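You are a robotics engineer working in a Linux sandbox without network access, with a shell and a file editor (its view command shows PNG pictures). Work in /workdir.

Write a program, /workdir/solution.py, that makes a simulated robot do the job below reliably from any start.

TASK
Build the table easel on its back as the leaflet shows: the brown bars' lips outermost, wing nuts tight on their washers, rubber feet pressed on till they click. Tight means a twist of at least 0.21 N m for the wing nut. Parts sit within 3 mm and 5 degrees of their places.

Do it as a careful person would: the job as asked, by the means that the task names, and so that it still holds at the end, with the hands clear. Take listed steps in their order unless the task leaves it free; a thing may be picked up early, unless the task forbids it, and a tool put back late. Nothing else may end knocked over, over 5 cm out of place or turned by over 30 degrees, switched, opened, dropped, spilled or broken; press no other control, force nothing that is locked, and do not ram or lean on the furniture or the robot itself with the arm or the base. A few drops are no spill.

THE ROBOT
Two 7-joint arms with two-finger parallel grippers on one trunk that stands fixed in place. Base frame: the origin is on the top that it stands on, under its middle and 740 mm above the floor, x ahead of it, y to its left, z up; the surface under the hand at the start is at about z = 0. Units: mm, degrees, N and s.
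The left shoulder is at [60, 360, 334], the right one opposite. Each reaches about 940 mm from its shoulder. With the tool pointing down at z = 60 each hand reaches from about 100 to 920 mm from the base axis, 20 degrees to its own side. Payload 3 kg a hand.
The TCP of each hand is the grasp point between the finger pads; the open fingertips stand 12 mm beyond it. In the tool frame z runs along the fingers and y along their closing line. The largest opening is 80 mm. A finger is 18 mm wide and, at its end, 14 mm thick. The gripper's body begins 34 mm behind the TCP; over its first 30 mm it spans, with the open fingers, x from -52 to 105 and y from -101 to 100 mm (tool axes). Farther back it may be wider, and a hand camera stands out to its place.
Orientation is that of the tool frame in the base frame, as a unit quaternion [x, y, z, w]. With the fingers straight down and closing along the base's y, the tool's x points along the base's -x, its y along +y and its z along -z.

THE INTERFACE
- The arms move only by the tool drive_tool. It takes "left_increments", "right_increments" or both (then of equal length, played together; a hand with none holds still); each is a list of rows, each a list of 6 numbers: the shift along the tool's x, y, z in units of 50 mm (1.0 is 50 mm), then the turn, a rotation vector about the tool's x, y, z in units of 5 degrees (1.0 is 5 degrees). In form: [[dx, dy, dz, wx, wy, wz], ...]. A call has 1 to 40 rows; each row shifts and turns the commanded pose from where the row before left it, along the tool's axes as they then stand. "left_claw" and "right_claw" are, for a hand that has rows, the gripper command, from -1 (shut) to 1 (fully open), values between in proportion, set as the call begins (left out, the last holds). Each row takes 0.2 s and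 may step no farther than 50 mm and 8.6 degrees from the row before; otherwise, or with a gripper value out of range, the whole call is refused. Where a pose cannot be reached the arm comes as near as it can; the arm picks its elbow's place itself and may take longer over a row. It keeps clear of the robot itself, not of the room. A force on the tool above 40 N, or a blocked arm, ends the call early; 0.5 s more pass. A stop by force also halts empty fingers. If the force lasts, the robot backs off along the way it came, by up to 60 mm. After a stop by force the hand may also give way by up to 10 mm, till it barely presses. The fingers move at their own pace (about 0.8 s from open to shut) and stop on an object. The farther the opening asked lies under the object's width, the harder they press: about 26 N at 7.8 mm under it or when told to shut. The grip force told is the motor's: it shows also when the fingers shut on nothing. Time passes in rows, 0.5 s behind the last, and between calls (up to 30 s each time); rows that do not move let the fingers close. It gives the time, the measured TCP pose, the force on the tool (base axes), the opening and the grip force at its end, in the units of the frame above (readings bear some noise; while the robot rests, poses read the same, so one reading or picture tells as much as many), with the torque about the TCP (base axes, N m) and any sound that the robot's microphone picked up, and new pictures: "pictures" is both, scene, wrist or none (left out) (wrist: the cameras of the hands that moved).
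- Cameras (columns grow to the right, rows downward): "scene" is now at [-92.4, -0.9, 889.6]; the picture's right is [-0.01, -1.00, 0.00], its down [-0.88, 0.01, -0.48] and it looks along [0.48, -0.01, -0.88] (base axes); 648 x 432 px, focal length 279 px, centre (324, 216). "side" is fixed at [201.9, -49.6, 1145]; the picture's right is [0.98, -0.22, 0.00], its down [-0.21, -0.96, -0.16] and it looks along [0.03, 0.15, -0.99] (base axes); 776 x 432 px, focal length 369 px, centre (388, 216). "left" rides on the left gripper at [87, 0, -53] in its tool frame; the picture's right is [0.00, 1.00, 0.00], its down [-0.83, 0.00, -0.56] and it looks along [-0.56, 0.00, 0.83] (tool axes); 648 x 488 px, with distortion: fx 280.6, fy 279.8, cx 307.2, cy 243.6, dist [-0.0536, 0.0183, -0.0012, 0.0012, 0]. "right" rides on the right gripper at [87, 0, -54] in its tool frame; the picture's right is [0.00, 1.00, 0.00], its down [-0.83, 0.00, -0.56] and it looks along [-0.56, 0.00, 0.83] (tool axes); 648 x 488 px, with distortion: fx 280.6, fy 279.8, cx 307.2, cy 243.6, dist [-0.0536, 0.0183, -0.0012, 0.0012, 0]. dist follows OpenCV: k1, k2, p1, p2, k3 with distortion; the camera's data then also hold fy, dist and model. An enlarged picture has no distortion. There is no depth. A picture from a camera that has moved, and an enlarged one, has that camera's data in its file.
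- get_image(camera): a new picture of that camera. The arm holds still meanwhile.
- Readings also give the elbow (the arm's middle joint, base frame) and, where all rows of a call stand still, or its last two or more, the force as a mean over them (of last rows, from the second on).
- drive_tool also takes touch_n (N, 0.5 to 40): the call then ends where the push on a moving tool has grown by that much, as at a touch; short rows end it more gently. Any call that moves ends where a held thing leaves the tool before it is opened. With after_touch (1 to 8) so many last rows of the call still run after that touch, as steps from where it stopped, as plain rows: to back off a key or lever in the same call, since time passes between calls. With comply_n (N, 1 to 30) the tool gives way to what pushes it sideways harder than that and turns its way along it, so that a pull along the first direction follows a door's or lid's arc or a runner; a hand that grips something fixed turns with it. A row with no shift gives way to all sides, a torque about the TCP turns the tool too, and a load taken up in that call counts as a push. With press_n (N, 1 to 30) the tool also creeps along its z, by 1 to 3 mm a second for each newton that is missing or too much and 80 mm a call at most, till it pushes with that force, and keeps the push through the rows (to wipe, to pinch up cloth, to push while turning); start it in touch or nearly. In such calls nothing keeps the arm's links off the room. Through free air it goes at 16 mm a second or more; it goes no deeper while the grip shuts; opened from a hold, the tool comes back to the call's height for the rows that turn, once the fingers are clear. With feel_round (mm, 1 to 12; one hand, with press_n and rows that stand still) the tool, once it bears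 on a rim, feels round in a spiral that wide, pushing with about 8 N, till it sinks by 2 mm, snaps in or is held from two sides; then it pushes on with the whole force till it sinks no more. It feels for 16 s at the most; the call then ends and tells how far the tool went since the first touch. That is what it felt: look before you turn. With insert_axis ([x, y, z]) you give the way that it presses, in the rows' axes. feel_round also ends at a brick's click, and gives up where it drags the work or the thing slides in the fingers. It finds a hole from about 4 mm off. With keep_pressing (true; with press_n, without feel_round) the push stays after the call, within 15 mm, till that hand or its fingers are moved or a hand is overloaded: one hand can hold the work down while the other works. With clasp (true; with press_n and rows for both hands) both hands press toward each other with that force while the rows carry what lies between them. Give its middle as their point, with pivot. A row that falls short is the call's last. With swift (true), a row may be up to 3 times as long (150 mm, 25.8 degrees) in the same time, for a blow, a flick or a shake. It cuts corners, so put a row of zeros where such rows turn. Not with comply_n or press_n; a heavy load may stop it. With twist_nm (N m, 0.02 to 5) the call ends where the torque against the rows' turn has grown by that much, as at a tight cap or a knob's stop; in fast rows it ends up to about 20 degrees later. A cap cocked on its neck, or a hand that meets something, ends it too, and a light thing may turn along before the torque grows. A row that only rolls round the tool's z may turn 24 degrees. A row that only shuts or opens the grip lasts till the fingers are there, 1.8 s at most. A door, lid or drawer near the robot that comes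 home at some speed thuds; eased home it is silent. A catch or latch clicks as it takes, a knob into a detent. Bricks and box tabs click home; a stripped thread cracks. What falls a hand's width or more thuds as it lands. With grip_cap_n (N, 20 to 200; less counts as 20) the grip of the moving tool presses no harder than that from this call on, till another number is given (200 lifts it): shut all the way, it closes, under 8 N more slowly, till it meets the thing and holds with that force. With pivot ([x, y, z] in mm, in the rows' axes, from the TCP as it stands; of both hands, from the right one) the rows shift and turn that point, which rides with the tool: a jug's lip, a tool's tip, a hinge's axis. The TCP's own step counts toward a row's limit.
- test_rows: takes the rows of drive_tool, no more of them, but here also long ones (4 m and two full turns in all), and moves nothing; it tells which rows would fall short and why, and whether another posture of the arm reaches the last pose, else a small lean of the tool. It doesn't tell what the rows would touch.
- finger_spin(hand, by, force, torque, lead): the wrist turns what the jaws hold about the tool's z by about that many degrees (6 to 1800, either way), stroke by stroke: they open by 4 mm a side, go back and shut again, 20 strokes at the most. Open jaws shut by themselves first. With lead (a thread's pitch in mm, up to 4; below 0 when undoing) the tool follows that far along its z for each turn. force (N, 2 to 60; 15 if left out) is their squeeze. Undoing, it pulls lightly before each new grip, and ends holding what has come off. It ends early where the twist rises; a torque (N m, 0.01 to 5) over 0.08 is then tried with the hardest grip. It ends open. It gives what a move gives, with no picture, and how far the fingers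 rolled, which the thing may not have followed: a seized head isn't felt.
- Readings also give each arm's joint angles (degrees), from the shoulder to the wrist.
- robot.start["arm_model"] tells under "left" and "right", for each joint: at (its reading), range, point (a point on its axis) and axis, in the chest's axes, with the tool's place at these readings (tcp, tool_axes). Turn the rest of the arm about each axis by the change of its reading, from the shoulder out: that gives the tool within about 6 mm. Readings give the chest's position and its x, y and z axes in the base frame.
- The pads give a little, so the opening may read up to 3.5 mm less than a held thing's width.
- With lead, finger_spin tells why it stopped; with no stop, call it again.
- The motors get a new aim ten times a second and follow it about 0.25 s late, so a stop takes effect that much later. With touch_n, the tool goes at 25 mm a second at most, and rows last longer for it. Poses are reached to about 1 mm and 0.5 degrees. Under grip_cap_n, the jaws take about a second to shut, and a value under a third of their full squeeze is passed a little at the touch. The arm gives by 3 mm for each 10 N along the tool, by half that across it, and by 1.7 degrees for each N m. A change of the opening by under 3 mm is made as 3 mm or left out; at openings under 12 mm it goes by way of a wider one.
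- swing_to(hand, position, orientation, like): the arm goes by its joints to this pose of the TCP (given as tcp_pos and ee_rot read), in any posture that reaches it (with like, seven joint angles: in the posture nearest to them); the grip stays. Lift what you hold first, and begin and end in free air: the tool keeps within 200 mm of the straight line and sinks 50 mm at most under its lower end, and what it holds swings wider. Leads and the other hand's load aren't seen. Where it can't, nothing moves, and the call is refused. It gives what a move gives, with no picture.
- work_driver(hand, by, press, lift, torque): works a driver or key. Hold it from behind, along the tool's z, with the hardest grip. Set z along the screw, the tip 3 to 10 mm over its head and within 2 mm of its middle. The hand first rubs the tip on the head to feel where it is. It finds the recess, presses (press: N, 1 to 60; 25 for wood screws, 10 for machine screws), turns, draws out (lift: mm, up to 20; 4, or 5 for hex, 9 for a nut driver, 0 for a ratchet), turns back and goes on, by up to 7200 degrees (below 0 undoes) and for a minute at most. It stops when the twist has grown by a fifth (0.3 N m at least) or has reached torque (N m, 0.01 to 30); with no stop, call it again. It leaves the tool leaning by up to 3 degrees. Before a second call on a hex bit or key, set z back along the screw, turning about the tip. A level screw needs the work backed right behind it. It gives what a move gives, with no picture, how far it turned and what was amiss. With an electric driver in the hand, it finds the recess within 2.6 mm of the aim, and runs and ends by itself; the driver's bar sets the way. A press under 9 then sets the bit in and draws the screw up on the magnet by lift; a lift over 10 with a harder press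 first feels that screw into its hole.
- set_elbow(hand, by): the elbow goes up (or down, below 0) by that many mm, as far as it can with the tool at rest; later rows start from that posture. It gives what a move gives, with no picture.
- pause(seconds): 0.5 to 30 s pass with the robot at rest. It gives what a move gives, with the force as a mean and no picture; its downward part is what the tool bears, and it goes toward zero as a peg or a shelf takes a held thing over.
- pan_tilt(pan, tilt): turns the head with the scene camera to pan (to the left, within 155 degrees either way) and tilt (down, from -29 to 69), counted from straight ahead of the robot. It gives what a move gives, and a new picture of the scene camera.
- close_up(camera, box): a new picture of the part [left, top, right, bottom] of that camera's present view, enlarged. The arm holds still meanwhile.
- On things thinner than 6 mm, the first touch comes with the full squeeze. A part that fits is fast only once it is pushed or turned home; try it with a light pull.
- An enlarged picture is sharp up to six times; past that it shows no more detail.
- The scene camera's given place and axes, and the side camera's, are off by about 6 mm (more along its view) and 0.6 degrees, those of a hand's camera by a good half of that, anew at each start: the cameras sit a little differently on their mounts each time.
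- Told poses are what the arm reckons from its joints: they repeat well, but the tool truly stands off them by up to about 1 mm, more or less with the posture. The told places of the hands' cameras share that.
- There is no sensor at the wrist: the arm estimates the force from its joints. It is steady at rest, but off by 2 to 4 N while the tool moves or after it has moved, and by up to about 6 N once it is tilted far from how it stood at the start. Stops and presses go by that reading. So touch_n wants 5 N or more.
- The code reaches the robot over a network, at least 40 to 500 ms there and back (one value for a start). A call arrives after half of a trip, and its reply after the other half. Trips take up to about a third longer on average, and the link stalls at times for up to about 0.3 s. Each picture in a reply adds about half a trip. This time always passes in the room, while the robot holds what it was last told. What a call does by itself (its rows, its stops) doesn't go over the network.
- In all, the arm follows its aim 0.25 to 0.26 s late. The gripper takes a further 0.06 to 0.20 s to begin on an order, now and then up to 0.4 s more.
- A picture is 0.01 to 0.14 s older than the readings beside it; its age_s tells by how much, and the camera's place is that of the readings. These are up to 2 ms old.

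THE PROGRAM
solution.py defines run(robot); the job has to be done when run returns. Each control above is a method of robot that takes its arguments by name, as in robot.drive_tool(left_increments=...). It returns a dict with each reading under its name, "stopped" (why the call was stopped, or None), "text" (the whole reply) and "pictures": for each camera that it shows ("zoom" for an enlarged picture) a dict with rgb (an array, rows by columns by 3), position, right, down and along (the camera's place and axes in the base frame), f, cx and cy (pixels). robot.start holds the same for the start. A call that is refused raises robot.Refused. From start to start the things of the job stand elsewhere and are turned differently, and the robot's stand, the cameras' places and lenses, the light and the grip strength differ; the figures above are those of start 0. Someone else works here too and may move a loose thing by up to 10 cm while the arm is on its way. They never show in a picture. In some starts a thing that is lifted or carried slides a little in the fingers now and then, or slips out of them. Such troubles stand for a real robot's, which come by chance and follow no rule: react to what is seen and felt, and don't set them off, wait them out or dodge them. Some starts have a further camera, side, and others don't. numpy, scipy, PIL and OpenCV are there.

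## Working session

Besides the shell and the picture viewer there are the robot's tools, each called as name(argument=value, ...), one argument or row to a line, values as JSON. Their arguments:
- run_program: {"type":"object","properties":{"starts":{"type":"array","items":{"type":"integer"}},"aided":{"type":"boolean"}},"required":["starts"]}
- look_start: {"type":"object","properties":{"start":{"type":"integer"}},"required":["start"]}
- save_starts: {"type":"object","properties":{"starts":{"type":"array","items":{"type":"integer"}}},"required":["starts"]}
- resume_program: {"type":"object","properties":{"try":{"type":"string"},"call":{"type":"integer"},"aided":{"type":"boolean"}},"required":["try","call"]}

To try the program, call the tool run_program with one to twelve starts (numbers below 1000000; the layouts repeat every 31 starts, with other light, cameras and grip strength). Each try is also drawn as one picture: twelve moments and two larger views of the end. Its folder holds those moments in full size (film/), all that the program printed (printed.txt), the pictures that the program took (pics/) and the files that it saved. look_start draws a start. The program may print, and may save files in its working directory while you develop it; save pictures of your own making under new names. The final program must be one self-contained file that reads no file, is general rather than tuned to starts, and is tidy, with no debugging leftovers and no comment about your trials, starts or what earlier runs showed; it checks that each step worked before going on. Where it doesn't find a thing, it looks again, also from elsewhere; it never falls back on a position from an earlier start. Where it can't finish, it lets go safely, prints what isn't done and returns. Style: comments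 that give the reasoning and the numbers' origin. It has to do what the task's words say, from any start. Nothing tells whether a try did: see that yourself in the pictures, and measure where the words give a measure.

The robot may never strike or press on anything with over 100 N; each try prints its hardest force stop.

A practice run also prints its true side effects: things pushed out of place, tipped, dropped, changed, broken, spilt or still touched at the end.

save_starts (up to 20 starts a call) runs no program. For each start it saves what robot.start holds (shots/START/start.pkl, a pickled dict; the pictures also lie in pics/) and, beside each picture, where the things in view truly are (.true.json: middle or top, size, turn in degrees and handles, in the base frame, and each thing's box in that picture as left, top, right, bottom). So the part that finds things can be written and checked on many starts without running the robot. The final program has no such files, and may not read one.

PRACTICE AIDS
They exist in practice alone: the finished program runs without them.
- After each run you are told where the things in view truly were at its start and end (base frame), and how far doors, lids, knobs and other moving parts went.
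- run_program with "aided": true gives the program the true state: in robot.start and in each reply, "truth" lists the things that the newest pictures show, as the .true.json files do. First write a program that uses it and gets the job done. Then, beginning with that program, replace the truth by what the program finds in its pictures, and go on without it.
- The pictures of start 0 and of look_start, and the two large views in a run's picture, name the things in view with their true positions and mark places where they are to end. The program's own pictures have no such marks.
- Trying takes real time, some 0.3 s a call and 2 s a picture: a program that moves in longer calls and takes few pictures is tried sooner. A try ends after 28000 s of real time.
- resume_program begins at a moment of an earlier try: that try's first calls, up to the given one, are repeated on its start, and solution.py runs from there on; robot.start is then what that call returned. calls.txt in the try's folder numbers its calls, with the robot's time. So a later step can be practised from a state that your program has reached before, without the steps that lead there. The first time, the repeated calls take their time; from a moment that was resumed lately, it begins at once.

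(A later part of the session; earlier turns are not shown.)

```bash
cd /workdir && cat src/i_steps.py | head -c 29500
```

```text
# ---------------------------------------------------------------- the leaflet's steps

# The easel's pose, the room without the easel, and the room with it.
Site = namedtuple("Site", "F loose space")
Way = namedtuple("Way", "plan holder")      # the working hand's plan, and that of the hand that holds the easel
LEGS = [flat(*(a + b) / 2, FRAME_TOP, heading(b - a)) for a, b in zip(STUDS[:2], STUDS[2:])]
NUT_SEAT = BAR_TOP + WASHER_THICK
NUT_START = STUD_TOP - 4.4                  # a nut sinks this far before the thread begins


def plainest(plans):
    """The first plan in a plain posture, or else the least awkward one."""
    best = None
    for plan in filter(None, plans):
        best = min(best or plan, plan, key=lambda plan: plan.cost)
        if best.cost < 1:
            break
    return best


def holders(site, plan, spots):
    """Plans by which the other hand grips the easel at one of these spots while plan is carried out."""
    for tilt, spot_pose, yaw in itertools.product(TILTS, spots, (0, 180)):
        tool = site.F @ spot_pose @ pinch((0, 0), -1, yaw, tilt)
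        holder = site.space.takes(tool, 34) and site.space.plan(OTHER[plan.hand], [raised(tool, 56), tool], beside=plan.path[-1])
        # The arms' true postures stray from the planned ones, so room between them counts for much.
        apart = arms_apart(plan.hand, plan.path, holder.path[-1]) if holder else 0
        if apart > 54:
            yield holder._replace(cost=holder.cost + max(0, 90 - apart) / 25, mate=plan.path)


def with_holder(site, plan, spots):
    """The Way in which the other hand holds the easel for a plan; or None."""
    holder = plainest(holders(site, plan, spots))
    return holder and Way(plan._replace(mate=holder.path[-1:]), holder)


def assorted(plans):
    """Up to four of the plans, plainest first and no two in like postures."""
    kept = []
    for plan in sorted(plans, key=lambda plan: plan.cost):
        if all(abs(plan.path[0] - other.path[0]).max() > 25 for other in kept):
            kept.append(plan)
    return kept[:4]


class Lay:
    """Lay a stick or a bar over its two pins."""
    stage = "wood"
    SLIDES = [(x, 0, z, 0, pitch, 0) for pitch in (0, 3, -3, 7, -7, 12, -12) for x in (0, 6, -6) for z in (0, 3)]

    def __init__(self, name, kind, place):
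        self.name, self.kind, self.place = name, kind, place
        self.drop = (DOWEL_TOP if kind == "mast" else STUD_TOP) - place[2, 3]
        self.hover = STUD_TOP + 22 - place[2, 3]
        self.adds = {name: list(zip(SHAPES[kind].at(place), SHAPES[kind].inks))}

    def suits(self, load):
        return True

    def way(self, site, hand, load):
        T = site.F @ self.place
        tool = T @ inv(load.T)
        if site.loose.headroom(T, load.shape.cloud)[0] > 3 and site.space.takes(tool, 38):
            plan = site.space.plan(hand, [raised(tool, self.hover), tool])
            return plan and Way(plan, None)
        return None

    def inspect(self, arm):
        """Look at the stick in the fingers and take down how it sits; gives the view."""
        view = arm.look(carry(arm.pose, (30, 0, 0)), 300)
        held, support = arm.measure_load(view, (10, 3, 1, 1, 1.5, 2), (3, 1.5, 0.8, 0.5), self.SLIDES)
        if support < 0.4:
            raise Trouble(f"the {self.name} has slid too far in the fingers")
        arm.load.T = held
        view.hide(arm.load)
        return view

    def lower(self, arm, tool, radius):
        """Lower the stick to tool, circling by radius where it meets its pins. Tells whether it went over both.

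        An end that lands on a pin's tip turns the stick in the fingers with hardly any force, so the camera has to tell.
        """
        def over_seat():
            self.inspect(arm)
            return carry(arm.pose @ arm.load.T, arm.load.shape.holes)[:, 2].max() - PLY - self.place[2, 3]

        arm.go(raised(tool, self.hover - 8))
        arm.centre(raised(tool, self.drop + 2))
        top = arm.aim
        coil = [shift(*carry(turn("z", angle), (radius, 0, -1.5 - angle / 200))) @ top for angle in range(0, 901, 60) if radius]
        arm.go(*coil, raised(top, -7.5), step=2.5, touch_n=6)
        note("begun", arm.pose[2, 3] - tool[2, 3] - self.drop, radius)  #DBG
        if over_seat() > self.drop - 2.7:
            return False
        arm.sink(raised(top, -self.drop - 5.5), 6, 3)
        note("left to go", arm.pose[2, 3] - tool[2, 3])  #DBG
        return arm.pose[2, 3] < tool[2, 3] + 3 and over_seat() < 4.5

    def carry_out(self, job, way):
        arm, frame = job.arms[way.plan.hand], job.frame
        arm.travel(job.bench.space(), way.plan)
        # A hole clears its pin by 0.55 mm and the pin's chamfer adds 1 mm; circling widens that.
        for radius in (0, 1.4, 2.4, 1.8):
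            job.bench.locate(arm, frame, self.inspect(arm))
            tool = frame.T @ self.place @ inv(arm.load.T)
            if not job.site().space.takes(raised(tool, 2), 34):
                raise Trouble(f"the {self.name} has slid too far in the fingers")
            if self.lower(arm, tool, radius):
                break
            arm.aim = arm.pose
            arm.go(at_least(arm.aim, tool[2, 3] + self.hover), step=8)
        else:
            raise Trouble(f"the {self.name} would not go over its pins")
        load, arm.aim = arm.load, arm.pose
        arm.let_go()
        arm.go(raised(arm.aim, self.hover), step=15)
        with suppress(Stuck):       # from higher up all of the stick is in view
            arm.rise(85 - self.hover)
        if self.sight(arm, frame.T) is None:
            job.bench.parts.append(load.at(frame.T @ self.place))
            raise Trouble(f"the {self.name} did not stay in its place", frame.middle)

    def sight(self, arm, F):
        """The stick's pose, if it is seen in its place on the easel at F."""
        shape, place = SHAPES[self.kind], F @ self.place
        view = arm.look(carry(place, shape.middle), shape.radius + 15)
        T, support = fit(view, shape, place, np.array([1.5, 1.5, 1, 0.5, 1, 1]), (3, 1.5, 0.8), place[:3, :3])
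        off = norm(carry(T, shape.corners) - carry(place, shape.corners)).max()
        note("laid", self.name, untwist(inv(place) @ T), "%.1f %.2f" % (off, support))  #DBG
        tag(view, "laid", kind=self.kind, T0=place, T1=T, score=support)  #DBG
        return T if support > 0.4 and off < 5 else None


def sight_stud(arm, F, stud):
    """Where a bare stud's axis meets the table, from a close look; None if it is not seen on the easel at F."""
    T = shift(*carry(F, (*stud, 0)))
    view = arm.look(T[:3, 3] + (0, 0, 45), 14)
    S, support = fit(view, SHAPES["stud"], T, np.array([10, 10, 0, 0, 0, 0.0]), (3, 2, 1, 0.6))
    note("stud", (S - T)[:2, 3], "%.2f" % support)  #DBG
    tag(view, "stud", kind="stud", T0=T, T1=S, score=support)  #DBG
    return S[:3, 3] if support > 0.6 else None


def on_easel(job, arm, sight, *arguments):
    """What sight finds on the easel; a touch may have shifted that, so it is located afresh before a second look."""
    found = sight(arm, job.frame.T, *arguments)
    if found is None:
        job.bench.locate(arm, job.frame)
        found = sight(arm, job.frame.T, *arguments)
    return found


class Fitting:
    """What the steps with a small part have in common."""
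    SLIDES = [(x, 0, z, 0, pitch, 0) for pitch in (0, 15, -15) for x in (0, 2.7, -2.7, 5.4, -5.4) for z in (0, 2.7)]
    GIVE = {"washer": (3, 1, 0.7, 2, 5, 0), "nut": (3, 1, 0.7, 2, 5, 10), "foot": (0.7, 1, 3, 2, 5, 0)}

    def inspect(self, arm):
        """Look at the part in the fingers and take down how it sits.

        Gives how far it has slid, where 1 is the least that can be told (2 mm or 6 degrees); infinity if it is not made out.
        """
        view = arm.look(carry(arm.pose @ arm.load.T, arm.load.shape.middle), arm.load.shape.radius + 8)
        held, support = arm.measure_load(view, self.GIVE[self.kind], (2, 1, 0.6), self.SLIDES)
        change = untwist(inv(arm.load.T) @ held)
        slid = max(norm(change[:3]) / 2, norm(change[3:5]) / 6) if support > 0.45 else np.inf
        if 1 < slid < np.inf:
            arm.load.T = held
        elif slid <= 1 and self.kind == "washer":       # its clean rim tells about twice as well as the pick did
            arm.load.T = arm.load.T @ shift(*0.7 * change[:2])
        return slid

    def arrive(self, job, arm, way):
        """Carry the part to where the way begins. Gives that way, or a new one if the part has slid."""
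        arm.travel(job.bench.space(), way.plan)
        slid = self.inspect(arm)
        if slid > 1:
            # A part that has slid far is better set down and taken afresh, unless that has not helped.
            way = (slid < 2 or job.tries > 2) and self.way(job.site(), arm.hand, arm.load)
            if not way:
                raise Trouble(f"the {self.name} has slid too far in the fingers")
            arm.travel(job.bench.space(), way.plan)
        return way


class Thread(Fitting):
    """Put a washer or a nut on its stud."""

    def __init__(self, kind, index):
        self.name, self.kind, self.stud = f"{kind} {index + 1}", kind, STUDS[index]
        self.stage = "washers" if kind == "washer" else self.name
        self.rest = BAR_TOP if kind == "washer" else NUT_START
        radius, height = (9, WASHER_THICK) if kind == "washer" else (16.5, 18)
        self.place = shift(*self.stud, self.rest)
        self.adds = {self.name: [(lathe([(radius, self.rest), (radius, self.rest + height)], shift(*self.stud), 12), None)]}
        self.yaw = 0.0          # how the part was put on, against the frame

    def suits(self, load):
        """Whether the part can stand upright with the hand tilted by no more than 60 degrees."""
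        return load.T[2, 2] < -0.5

    def deepest(self, space, tool):
        """How far the tool can go down from where the part is level with the stud's tip, and still open its fingers."""
        return min(STUD_TOP - self.rest, *(space.headroom(tool, hand_points(opening))[0] - 1 for opening in (18, 28)))

    def way(self, site, hand, load):
        def plan(yaw):
            tool = site.F @ flat(*self.stud, STUD_TOP, yaw) @ inv(load.T)
            deep = self.deepest(site.space, tool)
            return deep > 4 and site.space.plan(hand, [raised(tool, 44), raised(tool, -deep)])

        # Fingers that close across the bar are farthest from its lip.
        best = self.suits(load) and plainest(plan(yaw) for yaw in (90, 270, 60, 120, 240, 300, 30, 150, 210, 330, 0, 180))
        return best and Way(best, None)

    def put_on(self, job, arm, top):
        """Lower the part over the stud whose tip is at top; tells whether it went on."""
        tool = flat(*top, heading((arm.aim @ arm.load.T)[:, 0])) @ inv(arm.load.T)
        deep = max(self.deepest(job.site().space, tool), 4)

        def depth():
            return top[2] - (arm.pose @ arm.load.T)[2, 3]

        arm.go(raised(tool, 12))
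        arm.centre(raised(tool, 2.5))
        arm.sink(raised(arm.aim, -deep - 5), 7, 1.5)
        note("depth", depth(), deep)  #DBG
        if 1.3 < depth() < 0.6 * deep:      # past the chamfer, and only rubbing
            arm.sink(raised(arm.aim, depth() - deep - 3), 7, 1.5)
            note("depth", depth(), deep)  #DBG
        if depth() < 0.6 * deep:
            arm.aim = arm.pose
            arm.feel_in((0, 0, -1))
            note("felt", (tool - arm.pose)[:3, 3])  #DBG
        arm.aim = arm.pose
        # The tool also gets down if a nut is pushed up between the pads, or a washer tips and passes beside the stud.
        tipped = 1 < self.inspect(arm) < np.inf and self.kind == "washer"
        return depth() > deep / 2 and not tipped

    def carry_out(self, job, way):
        arm = job.arms[way.plan.hand]
        for _ in range(3):
            self.arrive(job, arm, way)
            foot = on_easel(job, arm, sight_stud, self.stud)
            if foot is None and self.sight(arm, job.frame.T) is not None:
                return job.put_aside(arm)       # one from an earlier try is on the stud after all
            if self.put_on(job, arm, (carry(job.frame.T, (*self.stud, 0)) if foot is None else foot) + (0, 0, STUD_TOP)):
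                break
            arm.go(raised(arm.aim, 44), step=8)
            way = self.way(job.site(), arm.hand, arm.load)
            if not way:
                raise Trouble(f"the {self.name} has slid too far in the fingers")
        else:
            raise Trouble(f"the {self.name} would not go over its stud")
        released = arm.pose @ arm.load.T
        self.yaw = heading(released[:, 0]) - heading(job.frame.T[:, 0])
        arm.let_go(9)
        arm.go(raised(arm.aim, 46), step=12)
        # Feeling for the stud drags the easel along, so the part is first sought where it was let go.
        dragged = shift(*released[:2, 3] - carry(job.frame.T, (*self.stud, 0))[:2]) @ job.frame.T
        if self.sight(arm, dragged) is None and on_easel(job, arm, self.sight) is None:
            raise Trouble(f"the {self.name} is not on its stud", released[:3, 3])

    def sight(self, arm, F, level=None):
        """The part's pose, if it is seen on its stud, at about that level, on the easel at F."""
        place = F @ flat(*self.stud, level or self.rest, self.yaw)
        view = arm.look(place[:3, 3] + (0, 0, 5), 24)
        if self.kind == "washer":
            view.hiders += SHAPES["stud"].at(shift(*place[:2, 3]))
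        T, best = None, 0.58        # a part that is there has from 0.66 of its edges in place, a bare stud up to 0.52
        for yaw in range(0, 180, 20 if self.kind == "nut" else 180):
            give = np.array([3, 3, 1.5, 0, 0, 20.0 * (self.kind == "nut")])
            found, support = fit(view, SHAPES[self.kind], place @ turn("z", yaw), give, (3, 2, 1, 0.6))
            if support > best:
                T, best = found, support
            if best > 0.8:
                break
        note("on stud", self.name, untwist(inv(place) @ T) if T is not None else None, "%.2f" % best)  #DBG
        tag(view, "on stud", kind=self.kind, T0=place, T1=T, score=best)  #DBG
        return T


class Tighten:
    """Run a nut down by half turns and tighten it, while the other hand holds the far end of the easel."""
    kind = None
    GRIP = 14           # the TCP over the nut's underside: the pads have the boss, and the wings between them

    def __init__(self, nut):
        self.name, self.stage, self.nut, self.stud = f"tightening {nut.name}", nut.stage, nut, nut.stud
        self.spots = [shift(150, 0, FRAME_TOP)] if self.stud[0] < 0 else [leg @ shift(-126) for leg in LEGS]
        self.adds = {nut.name: [(lathe([(16.5, NUT_SEAT), (16.5, NUT_SEAT + 18)], shift(*self.stud), 12), None)]}
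        self.bottom = NUT_START

    def strokes(self, site, hand, beside=None):
        """Plans for a half turn clockwise and the way back above the wings, from the middle of the wrist's range outward."""
        point = carry(site.F, (*self.stud, NUT_SEAT + self.GRIP))
        middle = heading(point - SHOULDER[hand]) + 180 + ZERO[hand][6]
        for yaw in middle + 90 + np.array([0, 30, -30, 55, -55]):
            poses = [down(point, yaw - turned) for turned in (0, 90, 180)]
            back = [raised(T, 36) for T in poses[::-1]]
            if site.loose.headroom(between(*poses[:2], 9, 15) + between(*poses[1:], 9, 15), hand_points(20)).min() > 0:
                plan = site.space.plan(hand, [back[-1], *poses, *back], 2, beside)
                if plan:
                    yield plan

    def way(self, site, hand, _):
        ways = (with_holder(site, plan, self.spots) for plan in itertools.islice(self.strokes(site, hand), 3))
        return next(filter(None, ways), None)

    def find_nut(self, job, arm):
        """The nut's pose on its stud: as it is seen, or else as the strokes so far have left it."""
        T = on_easel(job, arm, self.nut.sight, self.bottom)
        if T is None and self.bottom > NUT_SEAT + 3 and sight_stud(arm, job.frame.T, self.stud) is not None:
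            self.bottom = NUT_START
            job.advance(-1)
            raise Trouble(f"the {self.nut.name} is off its stud", job.frame.middle)
        return job.frame.T @ flat(*self.stud, self.bottom, self.nut.yaw) if T is None else T

    def regrip(self, arm, start, back):
        """Let go of the nut, roll back by this angle above its wings, and come down at start."""
        above = at_least(arm.aim, start[2, 3] + 26)
        arm.go(*[above @ turn("z", back * share) for share in (0, 0.5, 1)], raised(start, 22), step=14, angle=23, opening=19, wait=3)
        arm.sink(start, 7, 5)
        if arm.pose[2, 3] > start[2, 3] + 3:
            raise Trouble("the fingers came down on a nut's wing")

    def run_down(self, job, arm, first):
        """Turn the nut by strokes that begin at the heading first. Tells whether it came tight."""
        def rolled():
            return wrap(first - heading(arm.aim[:, 0]) - 90) + 90

        nut, stops = self.find_nut(job, arm), 0
        wings = first - heading(nut[:, 0])
        # From its start the nut has 6 mm to go at a pitch of 1 mm, which makes twelve strokes.
        for _ in range(24):
            if not stops or wings > 160:
                wings = (wings + 20) % 180 - 20     # the wings are alike, so either will do
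                self.regrip(arm, down((*nut[:2, 3], self.bottom + self.GRIP), first - wings), wings - rolled())
                pressed = raised(arm.aim, -1.5)     # that presses with 4 N, and follows the thread
            else:
                pressed = arm.aim
            angle = max(180 - wings, 35)
            stopped = arm.go(*[pressed @ turn("z", angle * share) for share in (0, 0.5, 1)],
                             angle=23, opening=0, wait=2, twist_nm=0.5)
            note("stroke", round(wings), round(rolled()), stopped, "opening %.1f torque %.2f z %.1f" % (arm.opening, arm.read("wrist_torque")[2], arm.pose[2, 3]))  #DBG
            self.bottom = max(self.bottom - (rolled() - wings) / 360, NUT_SEAT)
            self.nut.yaw, wings = heading(arm.aim[:, 0]) - heading(job.frame.T[:, 0]), rolled()
            # The told torque strays by 0.2 N m, so 0.5 N m, three times running, is safely over the 0.21 N m asked for.
            stops = stops + 1 if stopped else 0
            if stops == 3:
                return True
        return False

    def carry_out(self, job, way):
        holder = job.hold(job.frame, way.holder)
        arm = holder.other
        plans = assorted(plan._replace(cost=plan.cost + max(0, 90 - arms_apart(arm.hand, plan.path, holder.q)) / 25)
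                         for plan in self.strokes(job.site(), arm.hand, holder.q))
        if not plans:
            raise Stuck("there was no room to turn a nut")
        plan = arm.travel(job.bench.space(), *plans)
        arm.grip(19)
        tight = self.run_down(job, arm, heading(plan.poses[0][:, 0]))
        arm.go(raised(arm.aim, 36), step=15, opening=19, wait=3)
        seated = self.find_nut(job, arm)[2, 3] < NUT_SEAT + 3
        holder.let_go()
        holder.go(raised(holder.aim, 56), step=20)
        if not (tight and seated):
            raise Trouble(f"the {self.nut.name} did not come tight on its washer")


class Press(Fitting):
    """Press a foot on its peg, while the other hand holds that leg."""
    kind = "foot"
    RUN = PEG_ROOT - PEG_TIP + 10       # the push starts 10 mm before the peg

    def __init__(self, index):
        self.name = self.stage = f"foot {index + 1}"
        self.leg = LEGS[index]
        self.place = self.leg @ shift(PEG_ROOT, 0, PLY / 2) @ turn("y", -90)
        self.adds = {self.name: [(SHAPES["foot"].at(self.place)[0], None)]}
        self.spots = [self.leg @ shift(x) for x in (40, 15, 55)]

    def seated(self, F, load):
        return min((F @ self.place @ turn("z", flip) @ inv(load.T) for flip in (0, 180)), key=lambda tool: tool[2, 2])

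    def suits(self, load):
        """Whether the foot can lie level with the hand tilted by no more than 60 degrees, or 45 with its camera lowered."""
        tool = self.seated(np.eye(4), load)
        return tool[2, 2] < -0.5 and tool[2, 0] > -0.7

    def way(self, site, hand, load):
        tool, along = self.seated(site.F, load), (site.F @ self.leg)[:3, 0]
        start, end = shift(*-self.RUN * along) @ tool, shift(*10 * along) @ tool
        if self.suits(load) and site.space.takes(tool, 30) and site.space.takes(start, 30):
            plan = site.space.plan(hand, [raised(start, 60), start, end])
            # With its camera lowered the hand sees the peg badly, so the other tilt is the better one.
            plan = plan and plan._replace(cost=plan.cost + 2 * (tool[2, 0] < 0))
            return plan and with_holder(site, plan, self.spots)
        return None

    def carry_out(self, job, way):
        arm, frame = job.arms[way.plan.hand], job.frame
        way = self.arrive(job, arm, way)
        arm.anchored = True
        holder = job.hold(frame, *assorted([way.holder, *holders(job.site(), way.plan, self.spots)]))
        leg = frame.T @ self.leg
        along = leg[:3, 0]
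        start = shift(*-self.RUN * along) @ self.seated(frame.T, arm.load)
        arm.go(raised(start, 25), step=15)
        if arm.sink(start, 7):
            raise Trouble("something was in the fingers' way", start[:3, 3])
        view = arm.look(carry(leg, (PEG_ROOT, 0, 6)), 35)
        T, support = fit(view, SHAPES["leg"], leg, np.array([3, 3, 0, 0, 0, 0.0]), (3, 2, 1, 0.6))
        note("peg", untwist(inv(leg) @ T), "%.2f" % support)  #DBG
        tag(view, "peg", kind="leg", T0=leg, T1=T, score=support)  #DBG
        tool = shift(*(T - leg)[:3, 3] * (support > 0.4)) @ self.seated(frame.T, arm.load)
        arm.centre(shift(*(7 - self.RUN) * along) @ tool, along)
        clicked = self.push(arm, tool, along)
        if clicked:
            arm.let_go()
        arm.go(shift(*-self.RUN * along) @ tool, step=8)
        arm.anchored = False
        holder.let_go()
        for hand in (holder, arm):
            hand.go(raised(hand.aim, 60), step=20)
        if not clicked:
            raise Trouble(f"the {self.name} did not click")

    def sight(self, arm, F):
        """The foot's pose, if it is seen right home on its peg on the easel at F."""
        place = F @ self.place
        view = arm.look(carry(place, (0, 0, FOOT_LONG / 2)), 30)
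        T, support = fit(view, SHAPES["foot"], place, np.array([1, 1, 3, 0, 0, 0.0]), (3, 2, 1, 0.6), place[:3, :3])
        note("on peg", self.name, untwist(inv(place) @ T), "%.2f" % support)  #DBG
        tag(view, "on peg", kind="foot", T0=place, T1=T, score=support)  #DBG
        return T if support > 0.7 and norm((T - place)[:3, 3]) < 2 else None

    @staticmethod
    def push(arm, tool, along):
        """Push the foot over the peg and home; tells whether it clicked."""
        def short():
            return (tool - arm.pose)[:3, 3] @ along

        arm.sink(shift(*14 * along) @ arm.aim, 6, 2)
        note("short", short())  #DBG
        if short() > 8:
            arm.aim = arm.pose
            arm.feel_in(along)
            note("felt", short())  #DBG
            if short() > 8:
                return False
        # The push grows by about 5 N a step; such fits take 24 N at the most.
        before = arm.read("force")
        for _ in range(16):
            if "heard" in arm.link.reading["text"] or (before - arm.read("force")) @ along > 30:
                break
            arm.go(shift(*2.5 * along) @ arm.aim, step=1.3)
            note("push", round(short(), 1), (before - arm.read("force")) @ along, "heard" in arm.link.reading["text"])  #DBG
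        clicked, arm.aim = "heard" in arm.link.reading["text"], arm.pose
        return clicked


NUTS = [Thread("nut", index) for index in range(4)]
STEPS = [Lay("mast", "mast", shift(z=FRAME_TOP)), Lay("first leg", "leg", LEGS[0]), Lay("second leg", "leg", LEGS[1]),
         # A bar's lip is on its +y side, and has to face away from the frame's middle.
         Lay("ledge", "ledge", flat(*DOWELS[0], FRAME_TOP + PLY, 90)), Lay("top bar", "bar", flat(*DOWELS[1], FRAME_TOP + PLY, -90)),
         *[Thread("washer", index) for index in range(4)], *[step for nut in NUTS for step in (nut, Tighten(nut))], Press(0), Press(1)]


@lru_cache(None)
def easel(done):
    """The easel's shape once so many steps are done."""
    pieces = {"frame": list(zip(SHAPES["frame"].solids, SHAPES["frame"].inks))}
    for step in STEPS[:done]:
        pieces.update(step.adds)
    return Shape([solid for piece in pieces.values() for solid in piece])
```

```bash
cd /workdir && cat src/i_steps.py | tail -c +29501; cat src/j_job.py; cat ex/log.py
```

```text
# ---------------------------------------------------------------- the job

def label(hand, load):
    """A key that is the same where a part sits alike in the same hand."""
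    return hand, None if load is None else (load.T.round(1) + 0.0).tobytes()


def plain_offers(kind):
    """As Job.offers, for a part that has first been set down where it is easily taken."""
    return [list(itertools.product(HANDS, sample_loads(kind)))]


class Job(Handler):
    def __init__(self, robot):
        link = Link(robot)
        super().__init__(link, Bench(link))
        self.done = 0           # how many of the steps are
        self.spoilt = []        # the places of the easel at which the step in hand got stuck

    def find(self, kind):
        """The loose parts of a kind, the surest first; if none is known, the whole table is looked over again."""
        if not self.bench.of_kind(kind):
            self.bench.survey()
        parts = self.bench.of_kind(kind)
        if not parts:
            raise Trouble(f"no {kind} is to be seen")
        return [part for part in parts if part.sure] or sorted(parts, key=lambda part: -part.score)

    @property
    def frame(self):
        return self.find("frame")[0]

    def advance(self, by):
        """Count the step in hand as done (by 1), or the one before it as undone (by -1)."""
        kind = STEPS[self.done + min(by, 0)].kind
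        if kind:
            self.bench.kit[kind] -= by
        self.done, self.tries, self.spoilt = self.done + by, 0, []
        self.bench.shapes["frame"] = easel(self.done)
        for frame in self.bench.of_kind("frame"):
            frame.shape = easel(self.done)

    def site(self, index=None, F=None, without=()):
        """The room as it will be at a step, with the easel at F."""
        index, F = self.done if index is None else index, self.frame.T if F is None else F
        used_up = {step.kind for step in STEPS[self.done:index + 1]} - {step.kind for step in STEPS[index + 1:]}
        loose = self.bench.space(*without, *[part for part in self.bench.parts if part.kind in used_up | {"frame"}])
        return Site(F, loose, loose.plus(easel(index).at(F)))

    def offers(self, kind):
        """For each loose part of a kind, the plainest ways in which it can sit in a hand, as (hand, load)."""
        step, space, found = next(step for step in STEPS if step.kind == kind), self.bench.space(self.frame), []
        for part in self.find(kind) if self.bench.of_kind(kind) else ():
            picks = {}
            for pick in self.picks(part, lambda hand, load: step.suits(load) and label(hand, load) not in picks, space):
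                picks[label(pick.plan.hand, part.at(pick.grasp.held))] = pick
                if len(picks) == 5:
                    break
            found.append([(pick.plan.hand, part.at(pick.grasp.held)) for pick in picks.values()
                          if pick.cost < min(pick.cost for pick in picks.values()) + 2.5] or plain_offers(kind)[0])
        return found or plain_offers(kind)

    def lasts(self, F, most, limit, offers, quorum):
        """How many of the coming steps, up to most, can be done with the easel at F and no more awkwardly than limit.

        quorum is all or any: with which of the parts that are on offer a step has to be possible.
        """
        def able(hand, load):
            if label(hand, load) not in known:
                way = step.way(site, hand, load)
                known[label(hand, load)] = way and max(plan.cost for plan in way if plan) < limit
            return known[label(hand, load)]

        for count, step in enumerate(STEPS[self.done:self.done + most]):
            site, known = self.site(self.done + count, F), {}
            if not quorum(any(itertools.starmap(able, offer)) for offer in offers(step.kind)):
                return count
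        return most

    def workplaces(self):
        """Free poses for the easel, from the middle of the strip that both arms reach outward."""
        space, shape, yaw_now = self.bench.space(self.frame), easel(self.done), heading(self.frame.T[:, 0])
        outline = np.vstack([shape.cloud[::3] * (1, 1, 0) + step for step in lathe([(12, 0)], sides=4)])
        spots = sorted(itertools.product(range(200, 480, 25), range(-600, 440, 40), range(0, 360, 30)),
                       key=lambda s: abs(s[0] - 305) / 60 + abs(s[1]) / 100 + abs(wrap(s[2] - yaw_now)) / 200)
        # The finished easel must leave room for a hand at each small part that still has to be taken up.
        middle = shift(350)
        finished = Space().plus(easel(len(STEPS)).at(middle), 6)
        tools = [[pick.grasp.tool for pick in itertools.islice(self.picks(part, space=space), 8)]
                 for part in self.bench.parts if part.kind in SMALL]
        for x, y, yaw in spots:
            T = flat(x, y, 0, yaw)
            if (space.headroom(T, outline)[0] >= 0 and self.bench.on_table(carry(T, outline))
                    and all(any(finished.takes(middle @ inv(T) @ raised(tool, 1), 30) for tool in some) for some in tools if some)):
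                yield T

    def make_room(self, stuck):
        """Move the easel, if the work is stuck or cannot go on where it lies, to where the most steps can be done."""
        step, left, now = STEPS[self.done], len(STEPS) - self.done, self.frame.T
        stage = sum(other.stage == step.stage for other in STEPS[self.done:])
        # Before a stage begins all of it should be possible; later the next step will do.
        wanted = stage if STEPS[self.done - 1].stage != step.stage else 1
        offers, self.spoilt = lru_cache(None)(self.offers), self.spoilt + [now] * stuck
        for limit, on_offer, quorum in ((2.5, offers, all), (4, offers, any), (MOST_AWKWARD, offers, any), (MOST_AWKWARD, plain_offers, any)):
            # A move has to be worth it, so the place where it lies is judged more leniently.
            least = 0 if stuck else self.lasts(now, wanted, limit + 1.5, on_offer, quorum if step.kind == "washer" else any)
            if least == wanted:
                return
            places, best, terms = [], least, (on_offer, quorum)
            for F in itertools.islice(self.workplaces(), 400):
                fresh = all(norm(untwist(inv(T) @ F)) > 25 for T in [now, *self.spoilt])
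                count = self.lasts(F, left, limit, *terms) if fresh else 0
                if count > max(best - 2, least):
                    # It will be set down a few mm off, and that must not matter.
                    for off in (4, -4):
                        count = self.lasts(shift(off, off) @ F, count, limit + 1, *terms)
                    places += [(count, F)] * (count > least)
                    best = max(best, count)
                if best >= min(left, stage + 6) or sum(count >= stage for count, _ in places) > 5:
                    break
            if self.move(self.frame, [F for _, F in sorted(places, key=lambda place: -place[0])]) or least:
                return
        self.barred.clear()
        raise Trouble("no place was found for the easel")

    def deliveries(self, step, part):
        """(pick, way) for the picks after which the same hand can do the step."""
        site, ways = self.site(without=[part]), {}

        def way(hand, load):
            if label(hand, load) not in ways:
                ways[label(hand, load)] = step.way(site, hand, load)
            return ways[label(hand, load)]

        return ((pick, way(pick.plan.hand, part.at(pick.grasp.held))) for pick in self.picks(part, way))

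    def improve(self, step, part, goal):
        """Bring a part that cannot be used as it lies one move nearer to that. Tells whether it did."""
        near = (goal + part.middle) / 2 + (80, 0, 0)
        if part.rolled:
            return self.topple(part) or self.move(part, self.free_poses(part, near, [turn("x", roll_of(part.T))]),
                                                  lambda T: self.sweep_plan(part.at(T)))
        if self.move(part, self.free_poses(part, near), lambda T: any(self.deliveries(step, part.at(T)))):
            return True
        # One that lies on its side in a cramped place first has to come out of there as it lies.
        return lean(part.T) > 30 and self.move(part, self.free_poses(part, near, [part.T]), lambda T: any(self.picks(part.at(T))))

    def uncover(self, part):
        """Move a loose neighbour that keeps the hands off a part. Tells whether there was one."""
        for other in sorted(self.bench.parts, key=lambda other: norm(other.middle - part.middle)):
            if (other is not part and other.kind not in ("frame", "board") and other.sure
                    and norm(other.middle - part.middle) < other.shape.radius + part.shape.radius + 60
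                    and any(self.picks(part, space=self.bench.space(other), firm=False))):
                spots = self.free_poses(other, other.middle, [other.T] if lean(other.T) > 30 else None)
                if self.move(other, (T for T in spots if norm(T[:3, 3] - part.middle) > other.shape.radius + part.shape.radius + 90)):
                    return True
        return False

    def fetch(self, step):
        """Take up a part for the step, and give the way to do it. A part that lies badly is first set down better."""
        def reached(space):
            return any(any(self.picks(part, space=space, firm=firm)) for part in parts for firm in (True, False))

        for _ in range(6):
            goal = carry(self.frame.T, step.place[:3, 3])
            parts = sorted(self.find(step.kind), key=lambda part: norm(part.middle - goal))
            for part in parts:
                options = sorted(itertools.islice(self.deliveries(step, part), 4), key=lambda o: o[0].cost + o[1].plan.cost + self.whim())
                if options:
                    space = self.bench.space(part)
                    pick, way = preferred(options, lambda o: self.stays_low(space, o[0], o[1].plan), 4)
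                    note("fetch", step.name, pick.plan.hand, part.middle, "costs %.1f %.1f %.1f" % (pick.grasp.cost, pick.plan.cost, way.plan.cost))  #DBG
                    self.take(pick)
                    return way
            if any(self.improve(step, part, goal) for part in parts):
                continue
            if self.barred:
                self.barred.clear()
            elif (not self.lasts(self.frame.T, 1, MOST_AWKWARD, plain_offers, any)
                  or (reached(self.bench.space(self.frame)) and not reached(self.bench.space()))):
                self.make_room(True)
            elif not any(map(self.uncover, parts)):
                break
        raise Trouble(f"no {step.kind} could be reached", parts[0].middle)

    def recover(self, trouble):
        """Get both hands up, look again where things may have changed, and set down what the hands carry."""
        for arm in self.arms.values():
            arm.aim, arm.anchored = arm.pose, False
            if arm.load is None and arm.aim[2, 3] < LOW:
                arm.let_go(8)
            with suppress(Stuck):       # as far as it gets will do
                arm.go(at_least(arm.aim, LOW + 14), step=10)
        if trouble.point is not None:
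            self.check_landing(trouble.point)
            self.bench.search(trouble.point)
        for arm in self.arms.values():
            if arm.load is not None:
                self.put_aside(arm)

    def check_landing(self, point):
        """A part that left the fingers near its place may have gone on all the same."""
        step = STEPS[self.done]
        if self.bench.lacks(step.kind) and self.bench.of_kind("frame") and not any(arm.load for arm in self.arms.values()):
            goal = carry(self.frame.T, step.place[:3, 3])
            arm = norm((goal - point)[:2]) < SHAPES[step.kind].radius + 30 and self.bench.overlook(goal, (130, 180, 260))
            if arm:
                self.bench.measure(arm, self.frame)
                if step.sight(arm, self.frame.T) is not None:
                    self.advance(1)

    def tidy(self, step):
        """See to it that a part for the step is known, and that none lies loose on the easel."""
        if step.kind and not self.bench.of_kind(step.kind):
            self.bench.survey()
        if step.kind in SMALL and not self.bench.of_kind(step.kind):    # it may have rolled under the easel
            was = self.frame.middle
            self.move(self.frame, (F for F in self.workplaces() if norm(F[:3, 3] - was) > 150))
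            self.bench.search(was)
        under = Space().plus(self.frame.solids)
        for part in [part for part in self.bench.parts if part.floor > PLY and part.sure and under.height(part.middle)]:
            self.move(part, self.free_poses(part, part.middle + (80, 0, 0)))

    def do(self, step):
        self.tidy(step)
        self.make_room(self.tries // 3 > len(self.spoilt))      # after every third failure a step is tried in another place
        if step.kind:
            way = self.fetch(step)
        else:
            ways = [step.way(self.site(), hand, None) for hand in HANDS]
            way = min(filter(None, ways), key=lambda way: way.plan.cost + way.holder.cost + self.whim(), default=None)
            if not way:
                raise Trouble("there was no room to turn a nut")
        step.carry_out(self, way)
        self.advance(1)

    def build(self):
        """Do the steps in order, with up to 12 tries for each and 60 troubles in all. Gives the one that stopped the work, if any did."""
        trouble, troubles = None, 0
        while self.done < len(STEPS) and self.tries < 12 and troubles < 60:
            try:
                if trouble:
                    self.recover(trouble)
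                elif self.bench.table is not None:
                    note("STEP", STEPS[self.done].name)  #DBG
                    self.do(STEPS[self.done])
                else:
                    self.bench.survey()
                trouble = None
            except Trouble as caught:
                note("TROUBLE", caught)  #DBG
                if caught.point is None and trouble:    # what was not looked at again still has to be
                    caught.point = trouble.point
                trouble, troubles, self.tries = caught, troubles + 1, self.tries + 1
        return trouble

    def stand_back(self):
        """Set down what the hands still carry, and take them well clear."""
        for action in (lambda: self.recover(Trouble("")), *[lambda a=arm: a.park(self.bench.space()) for arm in self.arms.values()]):
            try:
                action()
            except Trouble as trouble:
                print(f"While standing back, {trouble}.")


def run(robot):
    job = Job(robot)
    trouble = job.build()
    job.stand_back()
    if trouble:
        print(f"Stopped because {trouble}. Not done:", ", ".join(step.name for step in STEPS[job.done:]))
    else:
        print("The easel is built.")
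    note("RESULT", job.done, len(STEPS), trouble)  #DBG

import pickle,time,traceback
np.set_printoptions(precision=2,suppress=True,linewidth=200)
LOG=open('log.txt','w'); VIEWS=[]; STATE=dict(n=0,t=0,truth=[],level=1)
def note(*a,level=1):
    if level<=STATE['level']: print('%d %.0f'%(STATE['n'],STATE['t']),*a,file=LOG,flush=True)
def tag(view,name,**k):
    VIEWS.append(dict(name=name,n=view.n,tool=view.tool,T=view.T,opening=view.opening,mat=view.mat,f=view.f,centre=view.centre,hiders=list(view.hiders),known=view.known,screens=view.screens,blob=view.blob,**k))
_init=View.__init__
def _new(self,*a): _init(self,*a); self.n=STATE['n']
View.__init__=_new
class Spy:
    def __init__(s,r): s.r=r; s.start=r.start; s.Refused=r.Refused; s.f=open('spy.txt','w'); STATE['truth']+=r.start.get('truth',[])
    def __getattr__(s,name):
        def f(**k):
            short={a:('%dx'%len(b) if 'increments' in a else np.round(b,2).tolist() if isinstance(b,(list,float)) else b) for a,b in k.items()}
            try: r=getattr(s.r,name)(**k)
            except s.r.Refused as e:
                STATE['n']+=1; print(STATE['n'],name,short,'REFUSED',e,file=s.f,flush=True); raise
            STATE['n']+=1; STATE['t']=r.get('t',STATE['t']); STATE['truth']+=r.get('truth',[])
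            h=[h for h in HANDS if any(h in str(x) for x in list(k)+[k.get('hand'),k.get('camera')])]
            extra=[l for l in r['text'].split('\n') if not l.startswith(('left_','right_','t:','chest','head pan'))]
            print(STATE['n'],'%.1f'%STATE['t'],name,short,*['| %s p%s F%s M%s o%s q%s'%(x[0],r.get(x+'_tcp_pos'),r.get(x+'_force'),r.get(x+'_wrist_torque'),r.get(x+'_opening'),np.round(r.get(x+'_joint angles',[])).astype(int).tolist()) for x in h],' / '.join(extra)[:400] if name!='close_up' else '',file=s.f,flush=True)
            return r
        return f
_sv=Bench.survey
def _survey(self):
    _sv(self)
    if 'extra' not in STATE: STATE['extra']=dict(parts=[(p.kind,p.T.copy(),p.score) for p in self.parts],heights=self.room.heights[::4,::4].copy(),tall=self.room.tall,table=self.table[::4,::4].copy())
Bench.survey=_survey
def _guard(cls,name):
    f=getattr(cls,name)
    def g(self,*a):
        if STATE['t']>2750 and name=='do': raise KeyboardInterrupt
        try: return f(self,*a)
        except Trouble: raise
        except Exception:
            note('CRASH',traceback.format_exc()); STATE['crash']=STATE.get('crash',0)+1
            if STATE['crash']>3: raise KeyboardInterrupt
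            raise Trouble('crash')
    setattr(cls,name,g)
_guard(Job,'do'); _guard(Job,'recover')
_run=globals().get('run')
def run(robot):
    t=time.process_time()
    try: (globals().get('main') or _run)(Spy(robot))
    except BaseException: note(traceback.format_exc())
    note('END cpu %.0f'%(time.process_time()-t))
    pickle.dump(dict(views=VIEWS,truth=STATE['truth'],extra=STATE.get('extra')),open('views.pkl','wb')); print('\n'*3000)
```

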